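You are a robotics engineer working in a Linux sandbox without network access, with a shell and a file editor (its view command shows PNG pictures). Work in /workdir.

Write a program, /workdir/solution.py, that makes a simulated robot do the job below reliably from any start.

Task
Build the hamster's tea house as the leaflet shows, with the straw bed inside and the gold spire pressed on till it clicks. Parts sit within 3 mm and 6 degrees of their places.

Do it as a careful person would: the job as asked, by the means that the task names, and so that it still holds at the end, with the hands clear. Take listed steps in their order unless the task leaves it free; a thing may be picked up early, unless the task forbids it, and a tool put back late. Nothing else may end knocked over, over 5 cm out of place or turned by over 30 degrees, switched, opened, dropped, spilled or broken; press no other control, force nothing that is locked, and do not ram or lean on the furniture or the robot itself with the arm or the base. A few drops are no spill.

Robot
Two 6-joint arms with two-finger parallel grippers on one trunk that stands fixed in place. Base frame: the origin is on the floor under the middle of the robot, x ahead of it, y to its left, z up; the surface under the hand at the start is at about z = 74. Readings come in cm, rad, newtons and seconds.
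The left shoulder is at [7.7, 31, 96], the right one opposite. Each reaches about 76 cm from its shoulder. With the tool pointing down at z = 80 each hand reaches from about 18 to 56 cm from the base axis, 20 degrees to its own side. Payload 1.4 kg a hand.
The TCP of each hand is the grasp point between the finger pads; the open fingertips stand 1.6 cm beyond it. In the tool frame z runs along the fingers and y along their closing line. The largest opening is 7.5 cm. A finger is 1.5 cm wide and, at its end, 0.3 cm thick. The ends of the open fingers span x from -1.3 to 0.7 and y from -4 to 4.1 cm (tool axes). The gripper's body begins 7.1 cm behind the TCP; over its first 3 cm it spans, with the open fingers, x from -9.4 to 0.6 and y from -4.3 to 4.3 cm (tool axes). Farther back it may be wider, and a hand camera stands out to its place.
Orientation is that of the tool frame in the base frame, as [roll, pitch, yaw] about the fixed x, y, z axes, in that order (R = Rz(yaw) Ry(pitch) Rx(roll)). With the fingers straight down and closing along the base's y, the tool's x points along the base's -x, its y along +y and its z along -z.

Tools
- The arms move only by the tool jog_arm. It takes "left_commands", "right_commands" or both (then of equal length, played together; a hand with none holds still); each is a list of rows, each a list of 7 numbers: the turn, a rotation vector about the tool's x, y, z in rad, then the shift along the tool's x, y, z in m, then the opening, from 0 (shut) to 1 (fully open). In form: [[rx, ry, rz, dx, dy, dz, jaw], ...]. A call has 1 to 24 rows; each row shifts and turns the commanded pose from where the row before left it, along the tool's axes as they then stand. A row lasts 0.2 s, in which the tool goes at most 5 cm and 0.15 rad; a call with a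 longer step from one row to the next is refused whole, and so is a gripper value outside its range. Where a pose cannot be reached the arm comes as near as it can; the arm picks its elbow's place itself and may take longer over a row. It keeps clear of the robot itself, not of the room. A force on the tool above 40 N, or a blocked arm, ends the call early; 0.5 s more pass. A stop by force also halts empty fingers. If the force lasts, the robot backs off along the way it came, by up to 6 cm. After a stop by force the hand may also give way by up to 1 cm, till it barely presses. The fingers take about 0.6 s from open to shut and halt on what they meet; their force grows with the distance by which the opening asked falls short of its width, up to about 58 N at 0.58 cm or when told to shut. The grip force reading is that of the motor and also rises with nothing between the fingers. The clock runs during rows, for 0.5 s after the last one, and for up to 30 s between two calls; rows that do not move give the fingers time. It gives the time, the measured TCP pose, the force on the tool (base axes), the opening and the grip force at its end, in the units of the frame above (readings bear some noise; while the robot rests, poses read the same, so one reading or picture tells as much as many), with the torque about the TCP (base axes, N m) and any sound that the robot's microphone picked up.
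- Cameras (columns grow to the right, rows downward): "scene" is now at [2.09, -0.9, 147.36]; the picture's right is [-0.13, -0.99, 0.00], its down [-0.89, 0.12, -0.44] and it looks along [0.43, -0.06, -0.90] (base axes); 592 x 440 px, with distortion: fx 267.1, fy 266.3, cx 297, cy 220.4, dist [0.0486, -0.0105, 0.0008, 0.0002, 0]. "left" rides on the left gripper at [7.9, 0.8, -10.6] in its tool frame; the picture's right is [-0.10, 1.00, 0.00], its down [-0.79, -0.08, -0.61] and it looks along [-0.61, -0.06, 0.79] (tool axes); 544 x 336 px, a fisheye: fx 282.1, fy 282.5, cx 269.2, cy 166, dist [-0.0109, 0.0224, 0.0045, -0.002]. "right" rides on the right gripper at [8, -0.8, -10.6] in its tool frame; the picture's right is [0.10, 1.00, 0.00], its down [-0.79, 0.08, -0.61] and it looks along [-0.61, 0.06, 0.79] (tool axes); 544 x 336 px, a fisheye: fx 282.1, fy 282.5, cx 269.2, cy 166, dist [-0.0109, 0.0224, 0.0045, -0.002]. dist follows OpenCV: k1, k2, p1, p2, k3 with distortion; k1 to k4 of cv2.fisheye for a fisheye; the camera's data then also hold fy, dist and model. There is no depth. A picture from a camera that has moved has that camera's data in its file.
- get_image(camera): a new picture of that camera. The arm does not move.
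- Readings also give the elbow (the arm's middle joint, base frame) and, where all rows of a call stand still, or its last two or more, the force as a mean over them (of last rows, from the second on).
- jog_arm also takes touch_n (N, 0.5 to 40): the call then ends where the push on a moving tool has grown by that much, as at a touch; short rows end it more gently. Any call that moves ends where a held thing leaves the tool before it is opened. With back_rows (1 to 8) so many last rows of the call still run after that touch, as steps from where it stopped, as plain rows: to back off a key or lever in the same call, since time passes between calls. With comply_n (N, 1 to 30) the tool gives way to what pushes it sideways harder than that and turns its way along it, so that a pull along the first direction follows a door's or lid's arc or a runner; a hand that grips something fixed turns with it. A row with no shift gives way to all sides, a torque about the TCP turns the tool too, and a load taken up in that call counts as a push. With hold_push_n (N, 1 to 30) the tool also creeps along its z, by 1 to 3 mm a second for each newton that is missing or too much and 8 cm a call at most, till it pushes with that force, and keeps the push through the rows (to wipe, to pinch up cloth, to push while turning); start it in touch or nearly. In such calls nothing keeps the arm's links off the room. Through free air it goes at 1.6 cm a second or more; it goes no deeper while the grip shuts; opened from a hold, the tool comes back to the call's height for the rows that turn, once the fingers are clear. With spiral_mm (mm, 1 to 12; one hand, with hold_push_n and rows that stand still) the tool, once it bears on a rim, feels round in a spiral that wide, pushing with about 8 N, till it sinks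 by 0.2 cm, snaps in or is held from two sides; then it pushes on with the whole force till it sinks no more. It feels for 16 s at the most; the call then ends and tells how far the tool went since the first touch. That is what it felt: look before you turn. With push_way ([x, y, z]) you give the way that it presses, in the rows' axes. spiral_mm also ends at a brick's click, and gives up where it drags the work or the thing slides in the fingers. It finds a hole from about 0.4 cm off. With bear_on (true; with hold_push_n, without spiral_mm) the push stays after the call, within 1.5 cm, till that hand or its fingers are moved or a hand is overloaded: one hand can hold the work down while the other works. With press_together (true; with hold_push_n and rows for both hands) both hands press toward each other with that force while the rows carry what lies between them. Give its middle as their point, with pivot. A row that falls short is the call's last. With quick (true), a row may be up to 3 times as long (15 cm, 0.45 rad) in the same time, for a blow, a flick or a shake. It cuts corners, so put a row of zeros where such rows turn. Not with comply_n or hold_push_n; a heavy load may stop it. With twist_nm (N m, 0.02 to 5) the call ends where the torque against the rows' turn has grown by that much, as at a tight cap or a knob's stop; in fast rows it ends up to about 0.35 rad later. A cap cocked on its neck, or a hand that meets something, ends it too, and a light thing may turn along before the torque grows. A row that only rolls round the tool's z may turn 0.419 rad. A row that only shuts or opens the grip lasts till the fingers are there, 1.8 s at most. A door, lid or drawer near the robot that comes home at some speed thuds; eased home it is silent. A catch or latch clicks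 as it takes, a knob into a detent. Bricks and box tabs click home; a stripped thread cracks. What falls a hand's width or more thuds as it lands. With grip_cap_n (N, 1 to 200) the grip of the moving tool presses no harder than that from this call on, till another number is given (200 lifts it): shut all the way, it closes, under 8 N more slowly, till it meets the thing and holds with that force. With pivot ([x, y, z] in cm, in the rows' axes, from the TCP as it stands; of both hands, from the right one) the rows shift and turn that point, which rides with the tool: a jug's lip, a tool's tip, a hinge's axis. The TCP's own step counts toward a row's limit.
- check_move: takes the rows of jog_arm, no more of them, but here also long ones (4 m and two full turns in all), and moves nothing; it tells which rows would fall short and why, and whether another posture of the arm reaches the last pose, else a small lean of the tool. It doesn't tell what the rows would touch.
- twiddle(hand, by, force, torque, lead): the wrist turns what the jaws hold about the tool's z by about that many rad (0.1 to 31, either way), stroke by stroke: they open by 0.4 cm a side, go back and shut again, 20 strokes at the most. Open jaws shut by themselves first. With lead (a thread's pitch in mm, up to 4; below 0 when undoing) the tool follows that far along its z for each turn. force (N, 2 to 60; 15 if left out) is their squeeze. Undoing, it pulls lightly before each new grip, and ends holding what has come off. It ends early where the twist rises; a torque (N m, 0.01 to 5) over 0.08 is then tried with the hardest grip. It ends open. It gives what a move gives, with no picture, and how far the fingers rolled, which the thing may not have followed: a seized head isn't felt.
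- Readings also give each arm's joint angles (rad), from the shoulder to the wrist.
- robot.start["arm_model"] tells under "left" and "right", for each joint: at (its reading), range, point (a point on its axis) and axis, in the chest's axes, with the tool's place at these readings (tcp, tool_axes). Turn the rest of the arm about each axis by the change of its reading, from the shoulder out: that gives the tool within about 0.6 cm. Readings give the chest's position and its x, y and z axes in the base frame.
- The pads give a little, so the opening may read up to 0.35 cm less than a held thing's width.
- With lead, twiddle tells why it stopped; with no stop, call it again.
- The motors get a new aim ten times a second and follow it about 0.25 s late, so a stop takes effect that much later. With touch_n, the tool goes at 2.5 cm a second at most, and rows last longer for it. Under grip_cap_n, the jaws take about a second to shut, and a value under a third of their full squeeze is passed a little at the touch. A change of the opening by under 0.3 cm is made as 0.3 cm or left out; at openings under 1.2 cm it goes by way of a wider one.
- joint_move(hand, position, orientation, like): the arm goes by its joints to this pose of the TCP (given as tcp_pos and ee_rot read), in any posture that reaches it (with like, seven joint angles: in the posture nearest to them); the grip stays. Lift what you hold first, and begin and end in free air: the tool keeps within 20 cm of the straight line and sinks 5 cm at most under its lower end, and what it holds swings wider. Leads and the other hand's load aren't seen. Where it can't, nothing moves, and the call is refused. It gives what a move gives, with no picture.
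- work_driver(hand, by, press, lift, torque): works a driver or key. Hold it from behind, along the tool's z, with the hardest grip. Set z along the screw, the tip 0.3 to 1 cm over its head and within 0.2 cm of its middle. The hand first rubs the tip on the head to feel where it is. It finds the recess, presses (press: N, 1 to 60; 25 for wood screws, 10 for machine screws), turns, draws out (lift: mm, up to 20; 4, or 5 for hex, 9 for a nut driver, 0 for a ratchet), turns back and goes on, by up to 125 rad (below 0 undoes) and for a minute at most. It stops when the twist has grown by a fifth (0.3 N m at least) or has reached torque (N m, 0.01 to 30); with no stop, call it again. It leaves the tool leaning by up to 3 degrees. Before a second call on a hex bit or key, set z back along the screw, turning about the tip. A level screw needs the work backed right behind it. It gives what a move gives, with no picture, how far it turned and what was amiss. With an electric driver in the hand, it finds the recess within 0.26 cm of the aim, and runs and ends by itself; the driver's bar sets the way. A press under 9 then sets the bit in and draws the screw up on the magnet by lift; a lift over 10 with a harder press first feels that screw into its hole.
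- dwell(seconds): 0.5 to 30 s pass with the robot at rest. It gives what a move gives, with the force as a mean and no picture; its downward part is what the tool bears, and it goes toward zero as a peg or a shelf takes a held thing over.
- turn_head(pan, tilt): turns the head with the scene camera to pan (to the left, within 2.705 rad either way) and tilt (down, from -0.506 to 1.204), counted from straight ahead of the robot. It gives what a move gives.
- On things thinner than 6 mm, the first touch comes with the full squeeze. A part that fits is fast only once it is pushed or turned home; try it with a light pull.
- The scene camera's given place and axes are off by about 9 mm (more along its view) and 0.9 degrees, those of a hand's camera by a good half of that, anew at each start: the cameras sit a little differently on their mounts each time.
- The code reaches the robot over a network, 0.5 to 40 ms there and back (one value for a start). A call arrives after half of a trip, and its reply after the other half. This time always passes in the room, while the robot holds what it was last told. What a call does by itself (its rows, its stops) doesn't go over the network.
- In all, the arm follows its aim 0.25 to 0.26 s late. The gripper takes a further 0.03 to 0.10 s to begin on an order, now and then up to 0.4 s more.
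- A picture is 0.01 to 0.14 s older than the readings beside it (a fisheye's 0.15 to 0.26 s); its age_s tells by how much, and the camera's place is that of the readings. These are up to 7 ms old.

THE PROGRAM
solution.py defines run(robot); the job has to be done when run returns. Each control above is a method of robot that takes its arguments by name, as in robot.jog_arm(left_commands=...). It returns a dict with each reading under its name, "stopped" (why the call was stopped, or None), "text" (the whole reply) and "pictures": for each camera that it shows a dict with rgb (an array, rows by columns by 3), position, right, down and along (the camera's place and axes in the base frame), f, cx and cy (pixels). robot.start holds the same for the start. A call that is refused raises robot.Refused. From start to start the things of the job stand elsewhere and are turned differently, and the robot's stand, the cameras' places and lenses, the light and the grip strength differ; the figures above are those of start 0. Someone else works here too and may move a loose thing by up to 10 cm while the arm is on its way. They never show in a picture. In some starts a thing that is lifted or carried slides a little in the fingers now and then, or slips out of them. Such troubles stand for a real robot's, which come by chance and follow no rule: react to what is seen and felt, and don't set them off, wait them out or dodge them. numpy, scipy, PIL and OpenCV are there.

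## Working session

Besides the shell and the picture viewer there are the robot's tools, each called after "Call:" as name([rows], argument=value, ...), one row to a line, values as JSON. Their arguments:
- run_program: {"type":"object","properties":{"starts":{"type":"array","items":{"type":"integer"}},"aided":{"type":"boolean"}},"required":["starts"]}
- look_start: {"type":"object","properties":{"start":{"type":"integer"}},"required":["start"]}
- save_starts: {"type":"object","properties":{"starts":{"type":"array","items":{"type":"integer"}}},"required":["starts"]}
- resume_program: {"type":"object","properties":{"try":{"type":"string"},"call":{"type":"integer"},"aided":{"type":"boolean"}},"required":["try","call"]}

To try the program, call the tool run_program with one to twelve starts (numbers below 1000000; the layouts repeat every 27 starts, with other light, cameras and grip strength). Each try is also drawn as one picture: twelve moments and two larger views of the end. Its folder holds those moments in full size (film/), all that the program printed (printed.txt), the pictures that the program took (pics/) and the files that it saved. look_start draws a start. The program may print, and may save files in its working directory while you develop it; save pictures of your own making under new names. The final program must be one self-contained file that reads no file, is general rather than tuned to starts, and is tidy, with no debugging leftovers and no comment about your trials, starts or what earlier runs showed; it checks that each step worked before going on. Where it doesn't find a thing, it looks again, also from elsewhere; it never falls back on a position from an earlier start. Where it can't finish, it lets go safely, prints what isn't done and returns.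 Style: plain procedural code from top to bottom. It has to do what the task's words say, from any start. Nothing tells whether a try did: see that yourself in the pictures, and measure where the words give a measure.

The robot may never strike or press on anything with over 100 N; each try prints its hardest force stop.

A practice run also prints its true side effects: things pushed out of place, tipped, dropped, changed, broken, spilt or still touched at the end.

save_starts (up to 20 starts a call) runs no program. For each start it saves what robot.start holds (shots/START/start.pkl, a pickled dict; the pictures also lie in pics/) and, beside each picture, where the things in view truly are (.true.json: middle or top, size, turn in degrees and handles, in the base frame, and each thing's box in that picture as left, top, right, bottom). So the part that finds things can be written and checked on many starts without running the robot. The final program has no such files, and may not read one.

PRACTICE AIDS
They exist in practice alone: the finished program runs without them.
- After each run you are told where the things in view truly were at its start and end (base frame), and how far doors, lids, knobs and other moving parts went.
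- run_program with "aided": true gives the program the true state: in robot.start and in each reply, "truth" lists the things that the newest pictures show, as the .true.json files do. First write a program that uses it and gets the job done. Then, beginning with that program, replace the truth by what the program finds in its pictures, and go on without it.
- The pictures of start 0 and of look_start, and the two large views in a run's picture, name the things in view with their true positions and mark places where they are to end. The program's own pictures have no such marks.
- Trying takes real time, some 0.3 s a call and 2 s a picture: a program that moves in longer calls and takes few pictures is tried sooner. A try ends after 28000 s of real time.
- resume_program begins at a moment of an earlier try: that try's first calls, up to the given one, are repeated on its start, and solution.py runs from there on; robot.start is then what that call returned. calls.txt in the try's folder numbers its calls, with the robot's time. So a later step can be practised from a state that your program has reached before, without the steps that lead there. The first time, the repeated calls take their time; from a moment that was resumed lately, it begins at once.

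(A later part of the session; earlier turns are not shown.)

```bash
cd /workdir; cat src/p3_kit.py src/p4_arm.py
```

```text
# ---------------------------------------------------------------- the kit

SIGNS = (-1, 1)
MAT, TABLE_TOP, MAT_HEIGHT = (15.0, 39.0), -1.7, 75.7
POST_HOLDERS = [(11.8, 18 + 5.8 * k, 1.0) for k in range(4)]
PAPER_HOLDER, DOOR_HOLDER = (5.2, 30, 0), (-0.8, 21.5, 0)
WINDOW_HOLDERS, RAIL_HOLDERS = [(-8.2, 22.5, 0), (-8.2, 33.5, 0)], [(-2.5, -32.5, 0), (-8, -32.5, 0)]
FRONT, MIDDLE, BACK, SIDE, VERANDA, DECK = -2.7, 1.5, 5.7, 5.4, -6.7, 1.2


def hole(half, z, at):
    return stack((half, half, z - 0.01), (half, half, z + 0.003), at=at), DARK


def board_model():
    """The mat with the floor's jig and the parts' holders."""
    pieces = [(box(-MAT[0], MAT[0], -MAT[1], MAT[1], TABLE_TOP, 0), GREEN)]
    slots = ([(at, 4.2, 0.24) for at in (PAPER_HOLDER, DOOR_HOLDER)] + [(at, 2.5, 0.24) for at in WINDOW_HOLDERS]
             + [(at, 2.3, 0.35) for at in RAIL_HOLDERS])
    for s in SIGNS:
        pieces += [(box(s * 7.76, s * 8.94, -2.4, 2.4, 0, 1), WOOD), (box(-2.4, 2.4, s * 7.66, s * 8.84, 0, 1), WOOD)]
        for (x, y, _), half, gap in slots:
            pieces.append((box(x + s * gap, x + s * (gap + 0.5), y - half, y + half, 0, 1.07), WOOD))
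    for at in POST_HOLDERS:
        pieces += [(stack((1.3, 1.3, 0), (1.3, 1.3, 0.96), at=at), WOOD), hole(0.5, 0.96, at)]
    return shape(pieces)


def floor_model():
    pieces = [(box(-7.7, 7.7, -7.6, 7.6, 0, DECK), (DARK, DARK, WOOD))]
    for s in SIGNS:
        pieces += [hole(0.51, DECK, (x, s * SIDE)) for x in (FRONT, BACK)]
        pieces += [hole(0.32, DECK, (VERANDA, s * y)) for y in (3.3, 6.7)]
        pieces += [(box(MIDDLE + s * 2.3, MIDDLE + s * 2.7, -3.3, 3.3, DECK, 1.5), WOOD),
                   (box(MIDDLE - 2.3, MIDDLE + 2.3, s * 2.9, s * 3.3, DECK, 1.5), WOOD)]
    return shape(pieces)


def post_model():
    """A post stands on its shoulder, at z = 0."""
    corner = np.vstack([box(0.23, 0.9, 0.23, 0.9, 0, 6.9), box(0.37, 0.9, 0.37, 0.9, 6.9, 7.2)[1::2]])
    return shape([(corner * [i, j, 1], RED) for i in SIGNS for j in SIGNS]
                 + [(stack((0.5, 0.5, 0), (0.5, 0.5, 6.9), (0.36, 0.36, 7.2)), (ANY, ANY, RED)),
                    (lathe((0.3, 7.2), (0.3, 8.05), (0.18, 8.2)), WOOD),
                    (stack((0.46, 0.46, 0), (0.46, 0.46, -0.8), (0.3, 0.3, -1)), WOOD)])


def wall_model(half):
    return shape([(box(-0.18, 0.18, -half, half, 0, 7.1), (WOOD, BROWN, BROWN))])


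def rail_model():
    return shape([(box(-0.3, 0.3, -2.3, 2.3, 2.83, 3.6), RED), (box(-0.18, 0.18, -1.4, 1.4, 1.7, 2.1), RED)]
                 + [(stack((0.3, 0.3, 0), (0.3, 0.3, 2.83), at=(0, 1.7 * s)), RED) for s in SIGNS])


def wide_roof_model():
    return shape([(stack((6.9, 8.1, 0), (6.9, 8.1, 0.4), (5.6, 6.8, 1.2)), GREY),
                  (stack((2, 2, 1.2), (2, 2, 2.7), (1.8, 1.8, 2.9)), WOOD)]
                 + [(lathe((0.36, 1.19), (0.36, 1.203), at=(4.2 * i, SIDE * j), n=8), DARK) for i in SIGNS for j in SIGNS])


def storey_model():
    walls = [(box(2.04, 2.5, -2.5, 2.5, 0, 3.6) @ rz(k * np.pi / 2), RED) for k in range(4)]
    panes = [(box(2.49, 2.51, s * 0.14, s * 1.57, 0.88, 2.72) @ rz(k * np.pi / 2), ANY) for k in range(4) for s in SIGNS]
    return shape(walls + panes)


def top_roof_model():
    return shape([(stack((1.8, 1.8, 0), (2, 2, 0.2), (2, 2, 0.8)), ANY),
                  (stack((4.2, 4.2, 0.8), (4.2, 4.2, 1.11), (1.06, 1.06, 2.82)), GREY),
                  (lathe((0.9, 2.82), (0.9, 4.2)), RED), (lathe((0.31, 4.2), (0.31, 4.95), (0.2, 5.1)), WOOD)])


def spire_model():
    return shape([(lathe((0.75, 0), (0.75, 1.1), (0.46, 2.05), (0.04, 3.2)), GOLD)])


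def bed_model():
    return shape([(box(-1.8, 1.8, -2.8, 2.8, 0, 1.2), STRAW)] + [(box(1.8 * s, 2.2 * s, -2.8, 2.8, 0, 1.2), MOSS) for s in SIGNS])


def kind(name, model, colour, turns, depth, bites, grips, rests, entry=0.0):
    """A sort of part, which looks alike in so many turns about its z. It goes `depth` deep into its seat and meets it
    first at its own height `entry`. A grip is a point, a closing axis, a width and a dislike; the fingertips reach
    beyond the point by one of the bites. A rest is a way to lie on the table, with its number of like turns."""
    lo, hi = model['lo'].min(0), model['hi'].max(0)
    return dict(name=name, model=model, colour=colour, turns=turns, depth=depth, bites=bites, rests=rests, entry=entry * Z,
                grips=[(np.array(point, float), axis, width) for point, axis, width, _ in grips],
                dislikes=[grip[3] for grip in grips], skin=skin(model, 0.8), sole=skin(model, np.linalg.norm(hi - lo) / 28),
                middle=(lo + hi) / 2, radius=np.linalg.norm(hi - lo) / 2, span=hi[:2].max())


UPRIGHT, LYING = np.eye(3), ry(np.pi / 2)
BED = kind('bed', bed_model(), STRAW, 2, 0.3, (0.45, 0.3, 0.15),
           [((x, y, 1.0), axis, width, abs(x + y) / 2) for x, y, axis, width in
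            [(0, y, X, 4.4) for y in (0, -1.2, 1.2)] + [(x, 0, Y, 5.6) for x in (0, -1, 1)]], [(UPRIGHT, 2)])
POST = kind('post', post_model(), RED, 4, 1.0, (1.5, 0.6), [((0, 0, 5.4), axis, 1.8, 0) for axis in (X, Y)], [(LYING, 1)], -1.0)
LONG_WALL = kind('wall', wall_model(4.85), WOOD, 2, 7.2, (1.2,),
                 [((0, y, 6.2), X, 0.36, abs(y) / 5) for y in (0, -1.5, 1.5)], [(LYING, 1)])
SHORT_WALL = kind('wall', wall_model(3.65), WOOD, 2, 7.2, (1.2,),
                  [((0, y, 6.2), X, 0.36, abs(y) / 5) for y in (0, -1, 1)], [(LYING, 1)])
RAIL = kind('railing', rail_model(), RED, 2, 1.0, (1.0, 0.6), [((0, 0, 3.2), X, 0.6, 0), ((0, 0, 3.2), Y, 4.6, 2)], [(LYING, 1)])
WIDE_ROOF = kind('wide roof', wide_roof_model(), GREY, 2, 1.0, (0.7, 0.5, 0.3),
                 [((0, 0, 2.3), axis, 4.0, 0) for axis in (X, Y)], [(UPRIGHT, 2)])
STOREY = kind('storey', storey_model(), RED, 4, 1.7, (1.2, 0.6), [((0, 0, 2.2), axis, 5.0, 0) for axis in (X, Y)],
              [(UPRIGHT, 4), (LYING, 2)])
TOP_ROOF = kind('pointed roof', top_roof_model(), GREY, 4, 0.8, (0.6, 0.45, 0.3),
                [((0, 0, 3.7), rz(k * np.pi / 8)[0], 1.8, 0) for k in range(8)], [(UPRIGHT, 4)])
SPIRE = kind('spire', spire_model(), GOLD, 24, 0.9, (0.45, 0.3), [((0, 0, 1.0), Y, 1.5, 0)],
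             [(UPRIGHT, 24), (LYING, 1), (ry(1.88), 1)])

TABLE = shape([(box(-19, 62, -70, 60, -5, TABLE_TOP), ANY)])
ROOM = shape([(np.array([[x, y, z] for y in (-28, 36) for x, z in ((15.5, -2), (27, 27), (40, 27), (40, -2))]), ANY),
              (box(-80, 80, -90, -67, -2, 90), ANY)])  # where the leaflet may stand, and the room's wall
PLATFORM = shape([(box(-30, 16, -42, 42, 50, 90), ANY)])  # in the robot's frame


def finger_model(*levels, side):
    """A finger from sections (front x, back x, thickness, z) in the tool's frame, with the jaws shut."""
    sections = [[[x, 0, z], [back, 0, z], [x, side * thick, z], [back, side * thick / 2, z]] for x, back, thick, z in levels]
    return shape([(np.array(a + b), HAND) for a, b in zip(sections, sections[1:])])


FINGER_END = 1.55
FINGERS = [finger_model((0.58, -0.68, 0.27, FINGER_END), (0.74, -2.8, 0.63, -1.41), (1.05, -5.1, 1.82, -5.1), side=s)
           for s in SIGNS]
KNUCKLES = [finger_model((1, -7, 1.9, -5.1), (1, -9.2, 2.3, -5.8), (1, -9.2, 2.3, -6.7), side=s) for s in SIGNS]
WEB = finger_model((-1, -2.1, 0.8, -0.1), (-2, -3.7, 1.4, -1.8), (-3, -5.4, 2, -3), (-4, -9.3, 2.6, -4.5), (-4, -9.3, 2.6, -5.5), side=1)
PALM = shape([(box(-9.3, 0.6, -4.3, 4.3, -8.7, -6.7), HAND), (lathe((3, -8.7), (3, -19), at=(-4.4, 0), n=8), HAND)])
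FINGER_SKIN = np.vstack([skin(FINGERS[1], 0.5), skin(KNUCKLES[1], 1.2), skin(WEB, 0.9)])
PALM_SKIN = skin(PALM, 1.5)


# ---------------------------------------------------------------- where the hands truly are

FRICTION = np.array([10, 24, 19, 18, 16, 16]) * 1e-3  # how far a joint trails its command
PLAY = np.array([3.5, 3, 3, 1, 1, 1]) * 1e-3  # how far a link trails its motor
# An arm's faults: joint offsets, the place of its foot, the tool's turn and shift, and the sag of four joints.
FAULTS = np.r_[[0.04] * 6, [1.5] * 3, [0.01] * 3, [0.3] * 3, [0.015] * 4]
DRIFT = np.r_[[0.003] * 6, [0.04] * 3, [0.002] * 3, [0.03] * 3, [0] * 4]


class Trouble(Exception):
    """A step has not worked."""


def read_pose(reply, name):
    return Rotation.from_euler('xyz', reply[name + '_ee_rot']).as_matrix(), np.array(reply[name + '_tcp_pos'], float)


def camera_pose(picture):
    axes = np.array([picture['right'], picture['down'], picture['along']]).T
    return Rotation.from_matrix(axes).as_matrix(), np.array(picture['position'], float)


def new_arm(start, name, side):
    foot = np.array([6, 30 * side, 96.0])
    R, t = read_pose(start, name)
    q = inverse(R, t - foot)[0]
    tool = node()
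    return dict(name=name, side=side, foot=foot, q=q, motor=q, aim=(R, t - foot), push=np.zeros(6), jaw=1.0, held=None,
                anchored=False,
                lag=np.array([FRICTION, FRICTION]), stick=1.3 * np.array([FRICTION, FRICTION]),
                fault=np.zeros(19), doubt=np.diag(FAULTS ** 2), tool=tool, seen_at=q,
                eye=node(*chain(undo((R, t)), camera_pose(start['pictures'][name])), parent=tool),
                fingers=[node(model=m, parent=tool) for m in FINGERS],
                body=[node(model=m, parent=tool) for m in KNUCKLES + [PALM]])


def other(arm):
    return S['arms'][arm is S['arms'][0]]


def bending(q, fault):
    fore = np.sin(q[1] + q[2] - CRANK)
    pitch = q[1] + q[2] + q[3]
    levers = [np.sin(q[1]) + 0.7 * fore, fore, np.sin(pitch), np.sin(q[4]) * np.cos(pitch)]
    return fault[:6] + np.r_[0, fault[15:] * levers, 0]


def tool_pose(arm, q, fault=None):
    """The tool's pose in the board's frame at these joint readings."""
    fault = arm['fault'] if fault is None else fault
    R, t = forward(q + bending(q, fault))
    return R @ rotm(fault[9:12]), arm['foot'] + fault[6:9] + t + R @ fault[12:15]


def joints_for(arm, pose):
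    """The joint readings that put the tool in a pose, and the room (about cm) that is left to the arm's limits."""
    fault = arm['fault']
    R = pose[0] @ rotm(-fault[9:12])
    bent, stretch = inverse(R, pose[1] - R @ fault[12:15] - arm['foot'] - fault[6:9])
    q = bent - bending(bent - bending(bent, fault), fault)
    return q, min(stretch, 20 * (q - Q_LOW).min(), 20 * (Q_HIGH - q).min())


def difference(goal, pose, point=np.zeros(3)):
    """The shift of a point of the tool, and the turn, that lead from a pose to the goal."""
    return np.r_[goal[1] - pose[1] + (goal[0] - pose[0]) @ point, rotv(goal[0] @ pose[0].T)]


def uncertainty(arm):
    """How the tool's pose depends on the faults, the faults' covariance after the last moves, and the pose's."""
    q, fault = arm['q'], arm['fault']
    pose = tool_pose(arm, q)
    slopes = np.array([difference(tool_pose(arm, q, fault + 1e-4 * axis), pose) for axis in np.eye(19)]).T * 1e4
    doubt = arm['doubt'] + np.diag(DRIFT ** 2) * np.clip(np.abs(q - arm['seen_at']).max() * 5, 0.3, 1.5)
    return slopes, doubt, slopes @ doubt @ slopes.T


def learn(arm):
    """Takes the tool's pose, as just fitted to a picture, into the estimate of the arm's faults (a Kalman step)."""
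    slopes, doubt, expected = uncertainty(arm)
    gain = doubt @ slopes.T @ np.linalg.inv(expected)
    for _ in range(3):
        arm['fault'] = arm['fault'] + gain @ difference(world(arm['tool']), tool_pose(arm, arm['q']))
    arm['doubt'] = doubt - gain @ slopes @ doubt + gain @ arm['tool']['cover'] @ gain.T
    arm['seen_at'] = arm['q']


def take_readings(reply):
    S['reply'] = reply
    for arm in S['arms']:
        R, t = read_pose(reply, arm['name'])
        arm['motor'] = inverse(R, t - arm['foot'])[0]
        arm['q'] = np.clip(arm['q'], arm['motor'] - PLAY, arm['motor'] + PLAY)
        arm['tool']['R'], arm['tool']['t'] = tool_pose(arm, arm['q'])
        arm['gap'] = reply[arm['name'] + '_finger_gap']
        for piece, side in zip(arm['fingers'] + arm['body'], SIGNS * 2):
            piece['t'] = side * arm['gap'] / 2 * Y


# ---------------------------------------------------------------- moving the arms

def anchor(arm):
    """Sets the commanded pose to where the arm is. After that it is known, as rows only ever add to it."""
    R, t = arm['aim'] = forward(arm['motor'])
    arm['push'] = np.zeros(6)
    try:
        take_readings(S['robot'].joint_move(hand=arm['name'], position=(t + arm['foot']).tolist(),
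                                            orientation=Rotation.from_matrix(R).as_euler('xyz').tolist(),
                                            like=list(S['reply'][arm['name'] + '_joint angles'])))
        arm['anchored'] = True
    except S['robot'].Refused:
        arm['anchored'] = False


def command(arm, targets, **options):
    """Sends joint targets, a row or more for each. Tells whether they were all played."""
    rows = []
    R0, t0 = arm['aim']
    for q in targets:
        R, t = forward(np.clip(q, Q_LOW, Q_HIGH))
        turn = rotv(R0.T @ R)
        count = int(max(np.linalg.norm(turn) / 0.145, np.linalg.norm(t - t0) / 4.8)) + 1
        for k in range(count):
            shift = (R0 @ rotm(turn * k / count)).T @ (t - t0) / count
            rows.append([*(turn / count).tolist(), *(shift / 100).tolist(), float(arm['jaw'])])
        R0, t0 = R, t
    for first in range(0, len(rows), 24):
        reply = S['robot'].jog_arm(**{arm['name'] + '_commands': rows[first:first + 24]}, **options)
        take_readings(reply)
        S['heard'] += reply['text']
        if reply['stopped'] or 'out of reach' in reply['text']:
            log('STOP', arm['name'], reply['stopped'], [l for l in reply['text'].split('\n') if 'reach' in l])  #D
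            anchor(arm)
            return False
    arm['aim'] = R0, t0
    return True


def lag_for(arm, step):
    return np.sign(step) * np.where(step > 0, arm['lag'][1], arm['lag'][0])


def follow(arm, path):
    """Runs through a path of joint readings, each joint led by as much as it trails."""
    targets, last, lead, run_up = [], arm['q'], np.zeros(6), np.zeros(6)
    for q in path:
        step = q - last
        run_up = np.where(step * run_up > 0, run_up + step, step)
        lead = np.where(np.abs(run_up) > 2e-3, lag_for(arm, step), 0)
        targets.append(q + lead)
        last = q
    if not command(arm, targets + targets[-1:] * 2 + [path[-1]]):
        return False
    for j in np.flatnonzero(np.abs(run_up) > 0.03):
        way = int(run_up[j] > 0)
        trailed = (targets[-1][j] - arm['q'][j]) * np.sign(run_up[j])
        arm['lag'][way, j] += 0.4 * (np.clip(trailed, 0.3 * FRICTION[j], 1.7 * FRICTION[j]) - arm['lag'][way, j])
    arm['push'] = np.zeros(6)
    log(arm['name'], 'follow', len(path), 'dq', ((arm['q'] - path[-1]) * 1e3).round(), 't', arm['tool']['t'].round(2))  #D
    return True


def rest(arm, rows=2):
    """Takes the strain off the joints, so that they stand still."""
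    arm['push'] = np.zeros(6)
    return command(arm, [arm['motor']] * rows)


def set_jaws(arm, opening, **options):
    arm['jaw'] = min(opening / 7.5, 1.0)
    arm['push'] = np.zeros(6)
    command(arm, [arm['motor']] * 5, **options)


def joint_step(arm, goal, point, slack):
    """The step of as few and as light joints as will bring a point of the tool within slack of the goal.
    Slack is sideways (cm), along the shoulder's arc (cm of height), in lean and in yaw (degrees)."""
    pose = tool_pose(arm, arm['q'])
    slopes = np.array([difference(tool_pose(arm, arm['q'] + 1e-4 * axis), pose, point) for axis in np.eye(6)]).T * 1e4
    scale = np.diag([slack[0], slack[0], 0, *np.radians([slack[2], slack[2], slack[3]])])
    scale[:, 2] = slopes[:, 1] / slopes[2, 1] * slack[1]
    slopes, miss = np.linalg.solve(scale, slopes), np.linalg.solve(scale, difference(goal, pose, point))
    step = np.zeros(6)
    if np.abs(miss).max() > 1:
        for joints in ([1], [3, 4], [3, 4, 5], [1, 3, 4, 5], [0, 1, 3, 4, 5], [1, 2, 3, 4, 5], [0, 1, 2, 3, 4, 5]):
            step[:] = 0
            step[joints] = np.linalg.lstsq(slopes[:, joints], miss, rcond=None)[0]
            if np.abs(miss - slopes @ step).max() < 0.75:
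                break
        effect = np.abs(slopes * step).max(0)
        step[effect < min(0.4, effect.max())] = 0
    log('    miss', miss.round(1), 'step', (step * 1e3).round(), 'push', (arm['push'] * 1e3).round())  #D
    return step


def nudge(arm, step, hardest):
    """Commands a small step. A joint that friction has held back gets pushed a little harder each time."""
    way = np.sign(step)
    push = np.where(way == np.sign(arm['push']), np.abs(arm['push']) + 2e-3, 0.8 * np.abs(lag_for(arm, step)))
    arm['push'] = way * np.minimum(push, hardest * FRICTION)
    if not command(arm, [np.where(way == 0, arm['motor'], arm['q'] + step + arm['push'])] * 2):
        raise Trouble('the arm was stopped')


def tap(arm, step):
    """Moves joints by a small step with a short pulse, which ends before a joint that breaks free can run on."""
    before, way = arm['motor'], np.sign(step)
    step = np.abs(arm['q'] + step + way * PLAY - before) * np.abs(way)
    step *= min(1, 0.014 / step.max())
    sides = (way > 0).astype(int), np.arange(6)
    arm['push'] = np.zeros(6)
    if not command(arm, [before + way * (arm['stick'][sides] + step / 0.5), before]):
        raise Trouble('the arm was stopped')
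    short = np.clip(step - way * (arm['motor'] - before), -0.006, 0.006) * np.abs(way)
    arm['stick'][sides] = np.clip(arm['stick'][sides] + 0.8 * short, 0.5 * FRICTION, 3 * FRICTION)


def trim(arm, goal, point, slack, tries=12):
    """Brings a point of the tool to rest within slack of the goal, in free air."""
    for _ in range(tries):
        step = joint_step(arm, goal, point, slack)
        if not step.any():
            return True
        if np.abs(step).max() < 0.03:
            tap(arm, step)
        elif not follow(arm, [arm['q'] + step * share for share in (0.4, 0.8, 1)]):
            raise Trouble('the arm was stopped')
    return False
```

```bash
cd /workdir; cat src/p5_plan.py src/p6_see.py
```

```text
# ---------------------------------------------------------------- keeping clear

def balls(arm, q):
    """Middles and radii of balls that cover the arm and its camera; the last four cover the hand."""
    shoulder, elbow, pitch_joint, yaw_joint, t, wrist, R = links(q + bending(q, arm['fault']))
    middles = [*np.linspace(shoulder, elbow, 4), *np.linspace(elbow, pitch_joint, 5)[1:], yaw_joint,
               yaw_joint + 6.5 * wrist[:, 0], t + R @ (arm['eye']['t'] + [0.7, 0, -0.9]), t + R @ [3.5, 0, -12.3],
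               *(t + np.array([[-4.4, 0, -12], [-4, 0, -6.5], [-1.5, 0, -3], [0, 0, 0]]) @ R.T)]
    radii = [4.5] * 8 + [4, 4, 2, 1.5, 4, 7, 5, 4]
    return np.array(middles) + arm['foot'] + arm['fault'][6:9], np.array(radii)


def hand_points(arm, q, opening):
    """Balls on the hand (of no size) and round the arm: middles, radii and the berth that each should be given."""
    finger = FINGER_SKIN + opening / 2 * Y
    points = np.vstack([finger, finger * [1, -1, 1], PALM_SKIN])
    R, t = tool_pose(arm, q)
    middles, radii = (values[4:-4] for values in balls(arm, q))
    return (np.vstack([points @ R.T + t, middles]), np.r_[np.zeros(len(points)), radii],
            np.r_[np.clip(0.22 - 0.07 * points[:, 2], 0, 0.7), np.full(len(radii), 0.7)])


def clearance(points, radii, things):
    """How far each ball stays from the things, up to 3 cm."""
    gaps = np.full(len(points), 3.0)
    for thing in things:
        R, t = world(thing)
        model, local = thing['model'], (points - t) @ R
        near = np.maximum(model['lo'].min(0) - local, local - model['hi'].max(0)).max(1) < radii + gaps
        if near.any():
            gaps[near] = np.minimum(gaps[near], outside(model, local[near]) - radii[near])
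    return gaps


def arms_apart(arm, q, other_q=None):
    (a, ra), (b, rb) = balls(arm, q), balls(other(arm), other(arm)['q'] if other_q is None else other_q)
    return (cdist(a, b) - ra[:, None] - rb).min()


def obstacles(*but):
    return [thing for thing in S['things'] + S['room'] if not any(thing is b for b in but)]


def room_at(arm, q, opening, things):
    """The clearance of the hand, and of what it holds, from these things."""
    points, radii, berth = hand_points(arm, q, opening)
    radii = radii + berth
    if arm['held'] is not None:
        R, t = chain(tool_pose(arm, q), (arm['held']['R'], arm['held']['t']))
        load = arm['held']['kind']['skin'] @ R.T + t
        points, radii = np.vstack([points, load]), np.r_[radii, np.zeros(len(load))]
    return clearance(points, radii, things).min()


def paced(path, speed):
    """Spreads rows over a path of joint readings, `speed` cm to a row and slower at both ends."""
    path = np.array(path)
    poses = [forward(q) for q in path]
    lengths = [max(np.linalg.norm(b[1] - a[1]), 30 * np.linalg.norm(rotv(b[0] @ a[0].T)), 1e-6) for a, b in zip(poses, poses[1:])]
    along = np.r_[0, np.cumsum(lengths)]
    marks = [along[-1]]
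    while marks[-1] > 0:
        marks.append(marks[-1] - min(speed, 0.5 * len(marks), 0.7 + 0.6 * marks[-1]))
    return [np.array([np.interp(mark, along, column) for column in path.T]) for mark in marks[-2::-1]]


def straight(arm, start, end):
    """Joint readings along the straight line between two poses of the tool."""
    turn = rotv(end[0] @ start[0].T)
    count = int(np.linalg.norm(end[1] - start[1])) + 2
    return [joints_for(arm, (rotm(turn * k) @ start[0], start[1] + (end[1] - start[1]) * k))[0] for k in np.linspace(0, 1, count)]


def glide(arm, goal, speed=1.5):
    if not follow(arm, paced(straight(arm, world(arm['tool']), goal), speed)):
        raise Trouble('the arm was stopped')


def raised(arm, pose, height):
    """Joint readings from a pose up to a height. Where the arm is too short for that, the tool leans outward."""
    path, lean = [], 0.0
    out = unit((pose[1] - arm['foot'] - arm['fault'][6:9]) * [1, 1, 0])
    for z in np.linspace(pose[1][2], max(height, pose[1][2]), int(max(height - pose[1][2], 0) / 1.5) + 2):
        while True:
            q, spare = joints_for(arm, (rotm(np.cross(out, Z) * lean) @ pose[0], np.r_[pose[1][:2], z]))
            if spare > 0.6 or lean > 0.7 or not path:
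                break
            lean += 0.04
        path.append(np.clip(q, Q_LOW + 0.03, Q_HIGH - 0.03))
    return path


def route(arm, goal):
    """A path to the goal: up, across at the least height that clears everything well, and down."""
    start, things = world(arm['tool']), obstacles(arm['held'])
    near = np.linalg.norm(goal[1][:2] - start[1][:2]) < 4 and degrees_between(goal[0][:, 0], start[0][:, 0]) < 20
    things += [] if near else [node(model=LOW_AIR)]
    best, lowest = (-9, None), min(start[1][2], goal[1][2])
    for height in np.arange(lowest, 38, 2.0):
        up, down = raised(arm, start, height), raised(arm, goal, height)[::-1]
        across = list(np.linspace(up[-1], down[0], int(np.abs(down[0] - up[-1]).max() / 0.05) + 2))
        room = 2.0
        for q in across[::-1]:
            room = min(room, room_at(arm, q, max(arm['gap'], 7.5 * arm['jaw']), things))
            if room <= best[0]:
                break
        if room > best[0]:
            best = room, up + across + down
        if room >= 2:
            break
    if best[0] < 0.7:
        raise Trouble('there is no free way for the %s hand' % arm['name'])
    return best[1]


LOW_AIR = shape([(box(-22, 22, -55, 50, -2, 3.5), ANY)])  # loose parts may lie anywhere in here


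def parked(arm):
    return DOWN, arm['foot'] + arm['fault'][6:9] + [20, 15 * arm['side'], 3]


def travel(arm, goal):
    """Takes the tool to a pose in free air; the other arm makes way if it has to."""
    for _ in range(3):
        path = route(arm, goal)
        if min(arms_apart(arm, q) for q in path) < min(4, arms_apart(arm, arm['q']) - 0.5):
            follow(other(arm), paced(route(other(arm), parked(other(arm))), 3.5))
        if follow(arm, paced(path, 3.5)):
            if not arm['anchored']:
                anchor(arm)
            return
    raise Trouble('the %s arm was stopped on its way' % arm['name'])


# ---------------------------------------------------------------- choosing grips and viewpoints

def strain(arm, pose, lifts):
    """How awkward it is for the arm to work at a pose and at these heights over it."""
    spare = 9.0
    for height in lifts:
        q, room = joints_for(arm, lifted(pose, height))
        spare = min(spare, room)
        if spare < 0.9:
            return np.inf
    lean = degrees_between(pose[0][:, 2], -Z)
    return (max(lean - 15, 0) / 25) ** 2 + max(3 - spare, 0) ** 2 / 3 + 0.1 * q[4] ** 2 + 0.05 * q[5] ** 2 + max(pose[0][2, 0], -0.2)


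def grip_room(arm, pose, part, width, opening, things):
    """The room, in berths, for the hand to come straight down on a part and shut; none if it would knock the part."""
    room = 3.0
    for height, gap in [(0, width + 0.4)] + [(height, opening) for height in (0, 1.5, 3, 5)]:
        points, radii, berth = hand_points(arm, joints_for(arm, lifted(pose, height))[0], gap)
        room = min(room, (clearance(points, radii, things) / berth).min())
        if room < 1 or clearance(points, radii, [part]).min() < 0.1:
            return 0.0
    return room


def grip_options(arms, part, seats):
    """Each way (cost first) to hold the part such that an arm reaches both where it lies and one of the seats."""
    sort, here, options = part['kind'], world(part), []
    for rank, (point, axis, width) in enumerate(sort['grips']):
        for closing in (axis, -axis):
            for angle in np.radians(np.arange(-90, 91, 7.5)):
                along = rotm(closing * angle) @ -Z
                R = np.array([np.cross(closing, along), closing, along]).T
                if (here[0] @ along)[2] > -0.35:
                    continue
                for arm in arms:
                    first = strain(arm, chain(here, (R, point)), (0, 4))
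                    for seat in seats if first < np.inf else []:
                        cost = first + strain(arm, chain(seat, (R, point)), (0, sort['depth'] + 2.5))
                        if cost < np.inf:
                            options.append((cost + sort['dislikes'][rank], arm, R, point, width, seat))
    return sorted(options, key=lambda option: option[0])


def plan_grip(arms, part, seats, worst=np.inf):
    """The best grip with room for the fingers at both ends: `hold` is the tool's pose in the part's frame."""
    sort, best, around = part['kind'], None, obstacles(part)
    for cost, arm, R, point, width, seat in grip_options(arms, part, seats):
        if cost >= worst:
            break
        for bite in sort['bites']:
            hold = R, point - (FINGER_END - bite) * R[:, 2]
            there = grip_room(arm, chain(seat, hold), node(*seat, sort['model']), width, width + 1.2, around)
            for slack in (2.2, 1.2) if there else ():
                opening = min(width + slack, 7.5)
                here = grip_room(arm, chain(world(part), hold), part, width, opening, around)
                total = cost + 1.5 * (1 - bite / sort['bites'][0]) + 0.7 * (2.2 - slack) + max(2.5 - min(here, there), 0)
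                if here and total < worst:
                    worst = total
                    best = dict(arm=arm, hold=hold, point=point, width=width, opening=opening, seat=seat, cost=total)
    return best


def looking_at(arm, point, distance, heading, slope):
    """The tool's pose in which its camera sees a point, just clear of the fingertips, from this direction."""
    sight = unit(arm['eye']['R'] @ [0, -0.27, 1])
    R = rz(heading) @ ry(slope - np.arctan2(sight[2], -sight[0])) @ DOWN
    return R, point - R @ (arm['eye']['t'] + distance * sight)


def viewpoint(arm, points, things, distances, slopes, across=None, other_q=None):
    """A pose from which the hand's camera sees the points well, if need be from across another line of sight."""
    middle, here, options = points.mean(0), world(arm['tool']), []
    for heading in np.radians(np.arange(-135, 136, 15)):
        for slope in np.radians(slopes):
            for distance in distances:
                pose = looking_at(arm, middle, distance, heading, slope)
                q, spare = joints_for(arm, pose)
                if spare > 1.5 and (other_q is None or min(arms_apart(arm, q, o) for o in other_q) > 6):
                    cost = 0.02 * distance + 0.05 * q[5] ** 2 + 0.003 * np.linalg.norm(pose[1] - here[1])
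                    cost += 0.3 * abs(slope - np.radians(slopes[0]))
                    cost += 0 if across is None else np.cos(heading - np.arctan2(across[1], across[0])) ** 2
                    options.append((cost, pose, q))
    best, least = None, np.inf
    for cost, pose, q in sorted(options, key=lambda option: option[0]):
        if cost >= least:
            break
        eye = pose[1] + pose[0] @ arm['eye']['t']
        distance = np.linalg.norm(points - eye, axis=1)
        cost += 1.5 * np.mean(cast(things, eye, (points - eye) / distance[:, None])[0] < distance - 0.5)
        if cost < least and room_at(arm, q, 7.5, obstacles() + [node(model=LOW_AIR)]) > 2.2:
            best, least = pose, cost
    return best


# ---------------------------------------------------------------- looking

MAT_COLOUR = np.array([82, 105, 85.0])


def make_view(picture, camera, parent):
    """A picture on a camera's node, scaled so that the lit mat has its usual colour."""
    rgb = picture['rgb'].astype(np.float32)
    soft = cv2.GaussianBlur(rgb, (0, 0), 1.5)[::2, ::2].reshape(-1, 3)
    warm, blue = np.log((soft[:, [0, 2]] + 8) / (soft[:, [1]] + 8)).T
    mat = soft[(warm < -0.1) & (np.abs(blue + 0.2) < 0.25) & (soft[:, 1] > 28)]
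    if len(mat) > 600:
        S['gain'][camera] = MAT_COLOUR / np.median(mat[mat[:, 1] >= np.median(mat[:, 1])], axis=0)
    rgb *= S['gain'].get(camera, 1)
    lens = {key: picture.get(key) for key in ('f', 'fy', 'cx', 'cy', 'dist', 'model')}
    return dict(node(parent=parent), lens=lens, rgb=rgb, maps=colour_maps(rgb))


def take_view(camera, parent):
    return make_view(S['robot'].get_image(camera=camera)['pictures'][camera], camera, parent)


def sights():
    """All that can be seen or can hide something."""
    return S['things'] + S['room'][:1] + [piece for arm in S['arms'] for piece in arm['fingers'] + arm['body']]


def landmarks():
    return [thing for thing in S['things'] if thing['fixed']]


def share_met(lines, things, wanted):
    """The share of these things' outlines that lay on edges of the pictures."""
    if lines is None:
        return 0.0
    numbers = [k for k, thing in enumerate(things) if any(thing is w for w in wanted)]
    mine = np.isin(lines['number'], numbers) & lines['clear']
    return lines['met'][mine].sum() / (mine.sum() + 3)


def calibrate(arm, views):
    """Finds how the camera sits on its hand, from the fingers' outlines."""
    pieces = arm['fingers'] + arm['body']
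    loosen(arm['eye'], leeway(0.45, 0.6), arm['eye']['t'])
    lines = fit([(view, pieces, arm['fingers']) for view in views], [arm['eye']], 24)
    log('mount', arm['name'], share_met(lines, pieces, pieces), arm['eye']['prior'][3] @ arm['eye']['step'])  #D
    snap(views, lines, 'mount')  #D


def place_camera(mover, view, spread, pivot, reach):
    """Moves a camera's carrier till the landmarks fit its picture, searching wider as long as they fit poorly."""
    things, start, best = sights(), (mover['R'], mover['t']), (-1, None)
    for wider in (1, 1.6, 2.5, 4):
        mover['R'], mover['t'] = start
        lines = fit([(view, things, landmarks())], [loosen(mover, wider * spread, pivot)], min(int(wider * reach), 70), 5.0)
        share = share_met(lines, things, things)
        log('    camera', wider, reach, share, 0 if lines is None else lines['clear'].sum(), mover['step'])  #D
        if share > best[0] + 0.05:
            best = share, dict(mover)
        if share > 0.6:
            break
    mover.update(best[1])
    return best[0]


def find_board(picture):
    """The board's pose in the robot's frame, from a picture of the scene camera, whose node is put in place too."""
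    camera = S['scene']
    camera['R'], camera['t'] = read = camera_pose(picture)
    view = make_view(picture, 'scene', camera)
    flat = np.stack(np.meshgrid(np.arange(0, 100, 0.5), np.arange(-90, 90, 0.5), [MAT_HEIGHT]), -1)[:, :, 0]
    most = 0
    for yaw in np.radians(np.arange(-20, 21, 2)):
        pixels = project(view, flat @ rz(yaw).T)
        green = lookup(view['maps'][GREEN], pixels) * inside(view, pixels)
        green = cv2.GaussianBlur(cv2.blur(green, (int(4 * MAT[0]), int(4 * MAT[1]))), (0, 0), 2)
        if green.max() > most:
            most, board = green.max(), (rz(yaw), rz(yaw) @ flat.reshape(-1, 3)[green.argmax()])
    if most < 0.2:
        return None
    camera['R'], camera['t'] = chain(undo(board), read)
    share = place_camera(camera, view, leeway(1.2, 1.2), np.zeros(3), 8)
    log('board', most, share, show(board))  #D
    R, t = chain(read, undo(world(camera)))
    sight = t - read[1]
    return (rz(rotv(R)[2]), t + sight * (MAT_HEIGHT - t[2]) / sight[2]) if share > 0.35 else None


def scene_view():
    view = take_view('scene', S['scene'])
    fit([(view, sights(), landmarks())], [loosen(S['scene'], leeway(0.1, 0.1), np.zeros(3))], 4)
    return view


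def hand_view(arm):
    """A picture from a hand at rest, with the hand fitted to the landmarks."""
    view = take_view(arm['name'], arm['eye'])
    spread = np.linalg.cholesky(uncertainty(arm)[2])
    blur = view['lens']['f'] * (np.linalg.norm(spread[:3]) / 25 + np.linalg.norm(spread[3:]))
    view['share'] = place_camera(arm['tool'], view, spread, arm['tool']['t'], int(np.clip(1.5 * blur, 8, 50)))
    return view


def look(arms, part=None, spread=None, pivot=None, reach=12):
    """Finds where these hands truly are, and fits a part within its spread. Gives the views and how well the part fits."""
    rest(arms[0], 3)
    views, things, share = [hand_view(arm) for arm in arms], sights(), 0.0
    free, wanted = [arm['tool'] for arm in arms], [mark for mark in landmarks() if mark is not part]
    if part is not None:
        fit([(view, things, [part]) for view in views], [loosen(part, spread, pivot)], reach, 3.0)
        free, wanted = free + [part], wanted + [part]
    lines = fit([(view, things, wanted) for view in views], free, 4, 3.5)
    snap(views, lines)  #D
    if part is not None:
        share = share_met(lines, things, [part])
    log('look', [(a['name'], round(v['share'], 2), difference(world(a['tool']), tool_pose(a, a['q'])) * [1, 1, 1, 57, 57, 57]) for a, v in zip(arms, views)])  #D
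    if part is not None: log('  part', part['kind']['name'], share, spread @ part['step'] * [1, 1, 1, 57, 57, 57], show(world(part)))  #D
    for arm, view in zip(arms, views):
        if view['share'] > 0.3:
            learn(arm)
    return views, share


# ---------------------------------------------------------------- finding loose parts

def middle_of(part):
    R, t = world(part)
    return t + R @ part['kind']['middle']


def ground(centre, radius, things):
    """A function that gives the height of the surface under points near the centre."""
    steps = np.arange(-radius, radius + 0.2, 0.2)
    eye = np.r_[centre[:2], 600]
    rays = np.stack(np.meshgrid(steps, steps, [-600], indexing='ij'), -1).reshape(-1, 3)
    rays /= np.linalg.norm(rays, axis=1)[:, None]
    heights = np.maximum(600 + cast(things, eye, rays)[0] * rays[:, 2], TABLE_TOP).reshape(len(steps), -1)
    return lambda points: heights[tuple(np.clip(np.round((points[:, :2] - centre[:2] + radius) / 0.2), 0, len(steps) - 1).astype(int).T)]


def stray_colour(view, sort, things):
    """A map of the pixels in the part's own colour that no known thing accounts for."""
    own = view['maps'][sort['colour']]
    pixels = np.stack(np.meshgrid(np.arange(0, own.shape[1], 2), np.arange(0, own.shape[0], 2)), -1)
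    colour = cast(things, world(view)[1], rays_of(view, pixels.reshape(-1, 2)))[1].reshape(pixels.shape[:2])
    known = cv2.dilate(np.isin(colour, (sort['colour'], HAND)).astype(np.uint8), np.ones((3, 3), np.uint8))
    return own * (1 - cv2.resize(known, own.shape[::-1], interpolation=cv2.INTER_NEAREST))


def likely_places(view, sort, stray, count):
    """Places on the table where the stray colour gathers in a patch of the part's size."""
    flat = np.stack(np.meshgrid(np.arange(-21, 24, 0.25), np.arange(-56, 52, 0.25), [0.5 * sort['middle'][2]]), -1)[:, :, 0]
    pixels = project(view, flat)
    plan = lookup(stray, pixels) * inside(view, pixels, 0)
    size = sort['radius'] / 0.25
    patch = cv2.GaussianBlur(plan, (0, 0), 0.4 * size) - 0.7 * cv2.GaussianBlur(plan, (0, 0), size)
    places = []
    while len(places) < count and patch.max() > 0.04:
        places.append(flat.reshape(-1, 3)[patch.argmax()])
        patch[np.linalg.norm(flat - places[-1], axis=2) < 1.2 * sort['radius']] = 0
    return places


def patch_of(view, sort, stray, place, things):
    """A grid of pixels round a place, with their rays, their colours and how far known things let them see."""
    eye = world(view)[1]
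    half = 1.5 * sort['radius'] * view['lens']['f'] / np.linalg.norm(place - eye)
    pixels = project(view, place) + np.stack(np.meshgrid(*[np.linspace(-half, half, 30)] * 2), -1)
    rays, seen = rays_of(view, pixels.reshape(-1, 2)), inside(view, pixels, 0).ravel()
    return dict(eye=eye, rays=rays[seen], far=cast(things, eye, rays[seen])[0], stray=lookup(stray, pixels).ravel()[seen],
                maps=np.array([lookup(one, pixels).ravel()[seen] for one in view['maps']]))


def overlap(patch, part):
    """How well the part's colours cover those of a patch (0 to 1), and the shift that would centre them."""
    far, colour, _, _ = cast([part], patch['eye'], patch['rays'])
    shown = far < patch['far'] + 0.3
    tinted = np.flatnonzero(shown & (colour != ANY))
    own = shown & (colour == part['kind']['colour'])
    if not own.any() or patch['stray'].sum() < 1:
        return 0.0, np.zeros(3)
    rays = np.array([patch['stray'] @ patch['rays'], patch['rays'][own].sum(0)])
    ends = rays * (middle_of(part) - patch['eye'])[2] / rays[:, 2:]
    return patch['maps'][colour[tinted], tinted].sum() / (len(tinted) + patch['stray'][~own].sum()), ends[0] - ends[1]


def lay(part, R, middle, under, downhill):
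    """Lays a part, turned so, on the surface under its middle; over a step it leans till it lies lowest."""
    sort, lowest = part['kind'], np.inf
    for lean in np.arange(0, 0.75 if downhill.any() else 0.01, 0.07):
        leaned = rotm(np.cross(Z, downhill) * lean) @ R
        points = (sort['sole'] - sort['middle']) @ leaned.T + middle
        rise = (under(points) - points[:, 2]).max()
        if rise < lowest - 0.03:
            lowest, part['R'], part['t'] = rise, leaned, middle - leaned @ sort['middle'] + rise * Z


def resting_spread(part, shift, turn):
    """A part that lies level can only slide and swivel; one that leans over a step is less sure."""
    up = Z @ world(part)[0]
    level = min(abs(degrees_between(up, Z) - degrees_between(Z @ face, Z)) for face, _ in part['kind']['rests']) < 2.5
    return leeway((shift, shift, 0.04 if level else 0.2), (0.7, 0.7, turn) if level else (4, 4, turn))


def guesses(patch, part, place, things):
    """Ways for the part to rest near a place, the best match first."""
    sort, found = part['kind'], []
    under = ground(place, 2 * sort['radius'] + 1, things)
    ring = lathe((0.8 * sort['radius'], 0))
    slope = under(place + ring) @ ring
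    downhill = -unit(slope) * (np.linalg.norm(slope) > sort['radius'])
    for face, turns in sort['rests']:
        for yaw in np.arange(0, 2 * np.pi / turns - 0.01, np.pi / 12):
            middle = place
            for _ in range(3):
                lay(part, rz(yaw) @ face, middle, under, downhill)
                match, shift = overlap(patch, part)
                found.append((match, part['R'], part['t']))
                middle = middle + shift * min(1, 0.5 * sort['radius'] / (np.linalg.norm(shift) + 1e-6))
            found[-3:] = [max(found[-3:], key=lambda guess: guess[0])]
    return sorted(found, key=lambda guess: -guess[0])


def find_in(view, part):
    """Looks for a part all over a picture and leaves it at the best match. Tells how good that is (0 to 1)."""
    sort, things = part['kind'], [thing for thing in sights() if thing is not part]
    solid = [thing for thing in S['things'] if thing is not part and thing['parent'] is None]
    stray, best = stray_colour(view, sort, things), (0.0, part['R'], part['t'])
    for place in likely_places(view, sort, stray, 3):
        patch = patch_of(view, sort, stray, place, things)
        for first, part['R'], part['t'] in guesses(patch, part, place, solid)[:4]:
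            if first > 0.2 and first > 0.6 * best[0]:
                loosen(part, resting_spread(part, 0.5, 8), middle_of(part))
                reach = int(np.clip(view['lens']['f'] / np.linalg.norm(place - patch['eye']), 6, 16))
                lines = fit([(view, things + [part], [part])], [part], reach, 2.5)
                merit = (overlap(patch, part)[0] + share_met(lines, things + [part], [part])) / 2
                log('    guess', sort['name'], place, first, merit, show(world(part)))  #D
                if merit > best[0]:
                    best = merit, part['R'], part['t']
    merit, part['R'], part['t'] = best
    log('find', sort['name'], merit, show(world(part)))  #D
    return merit
```

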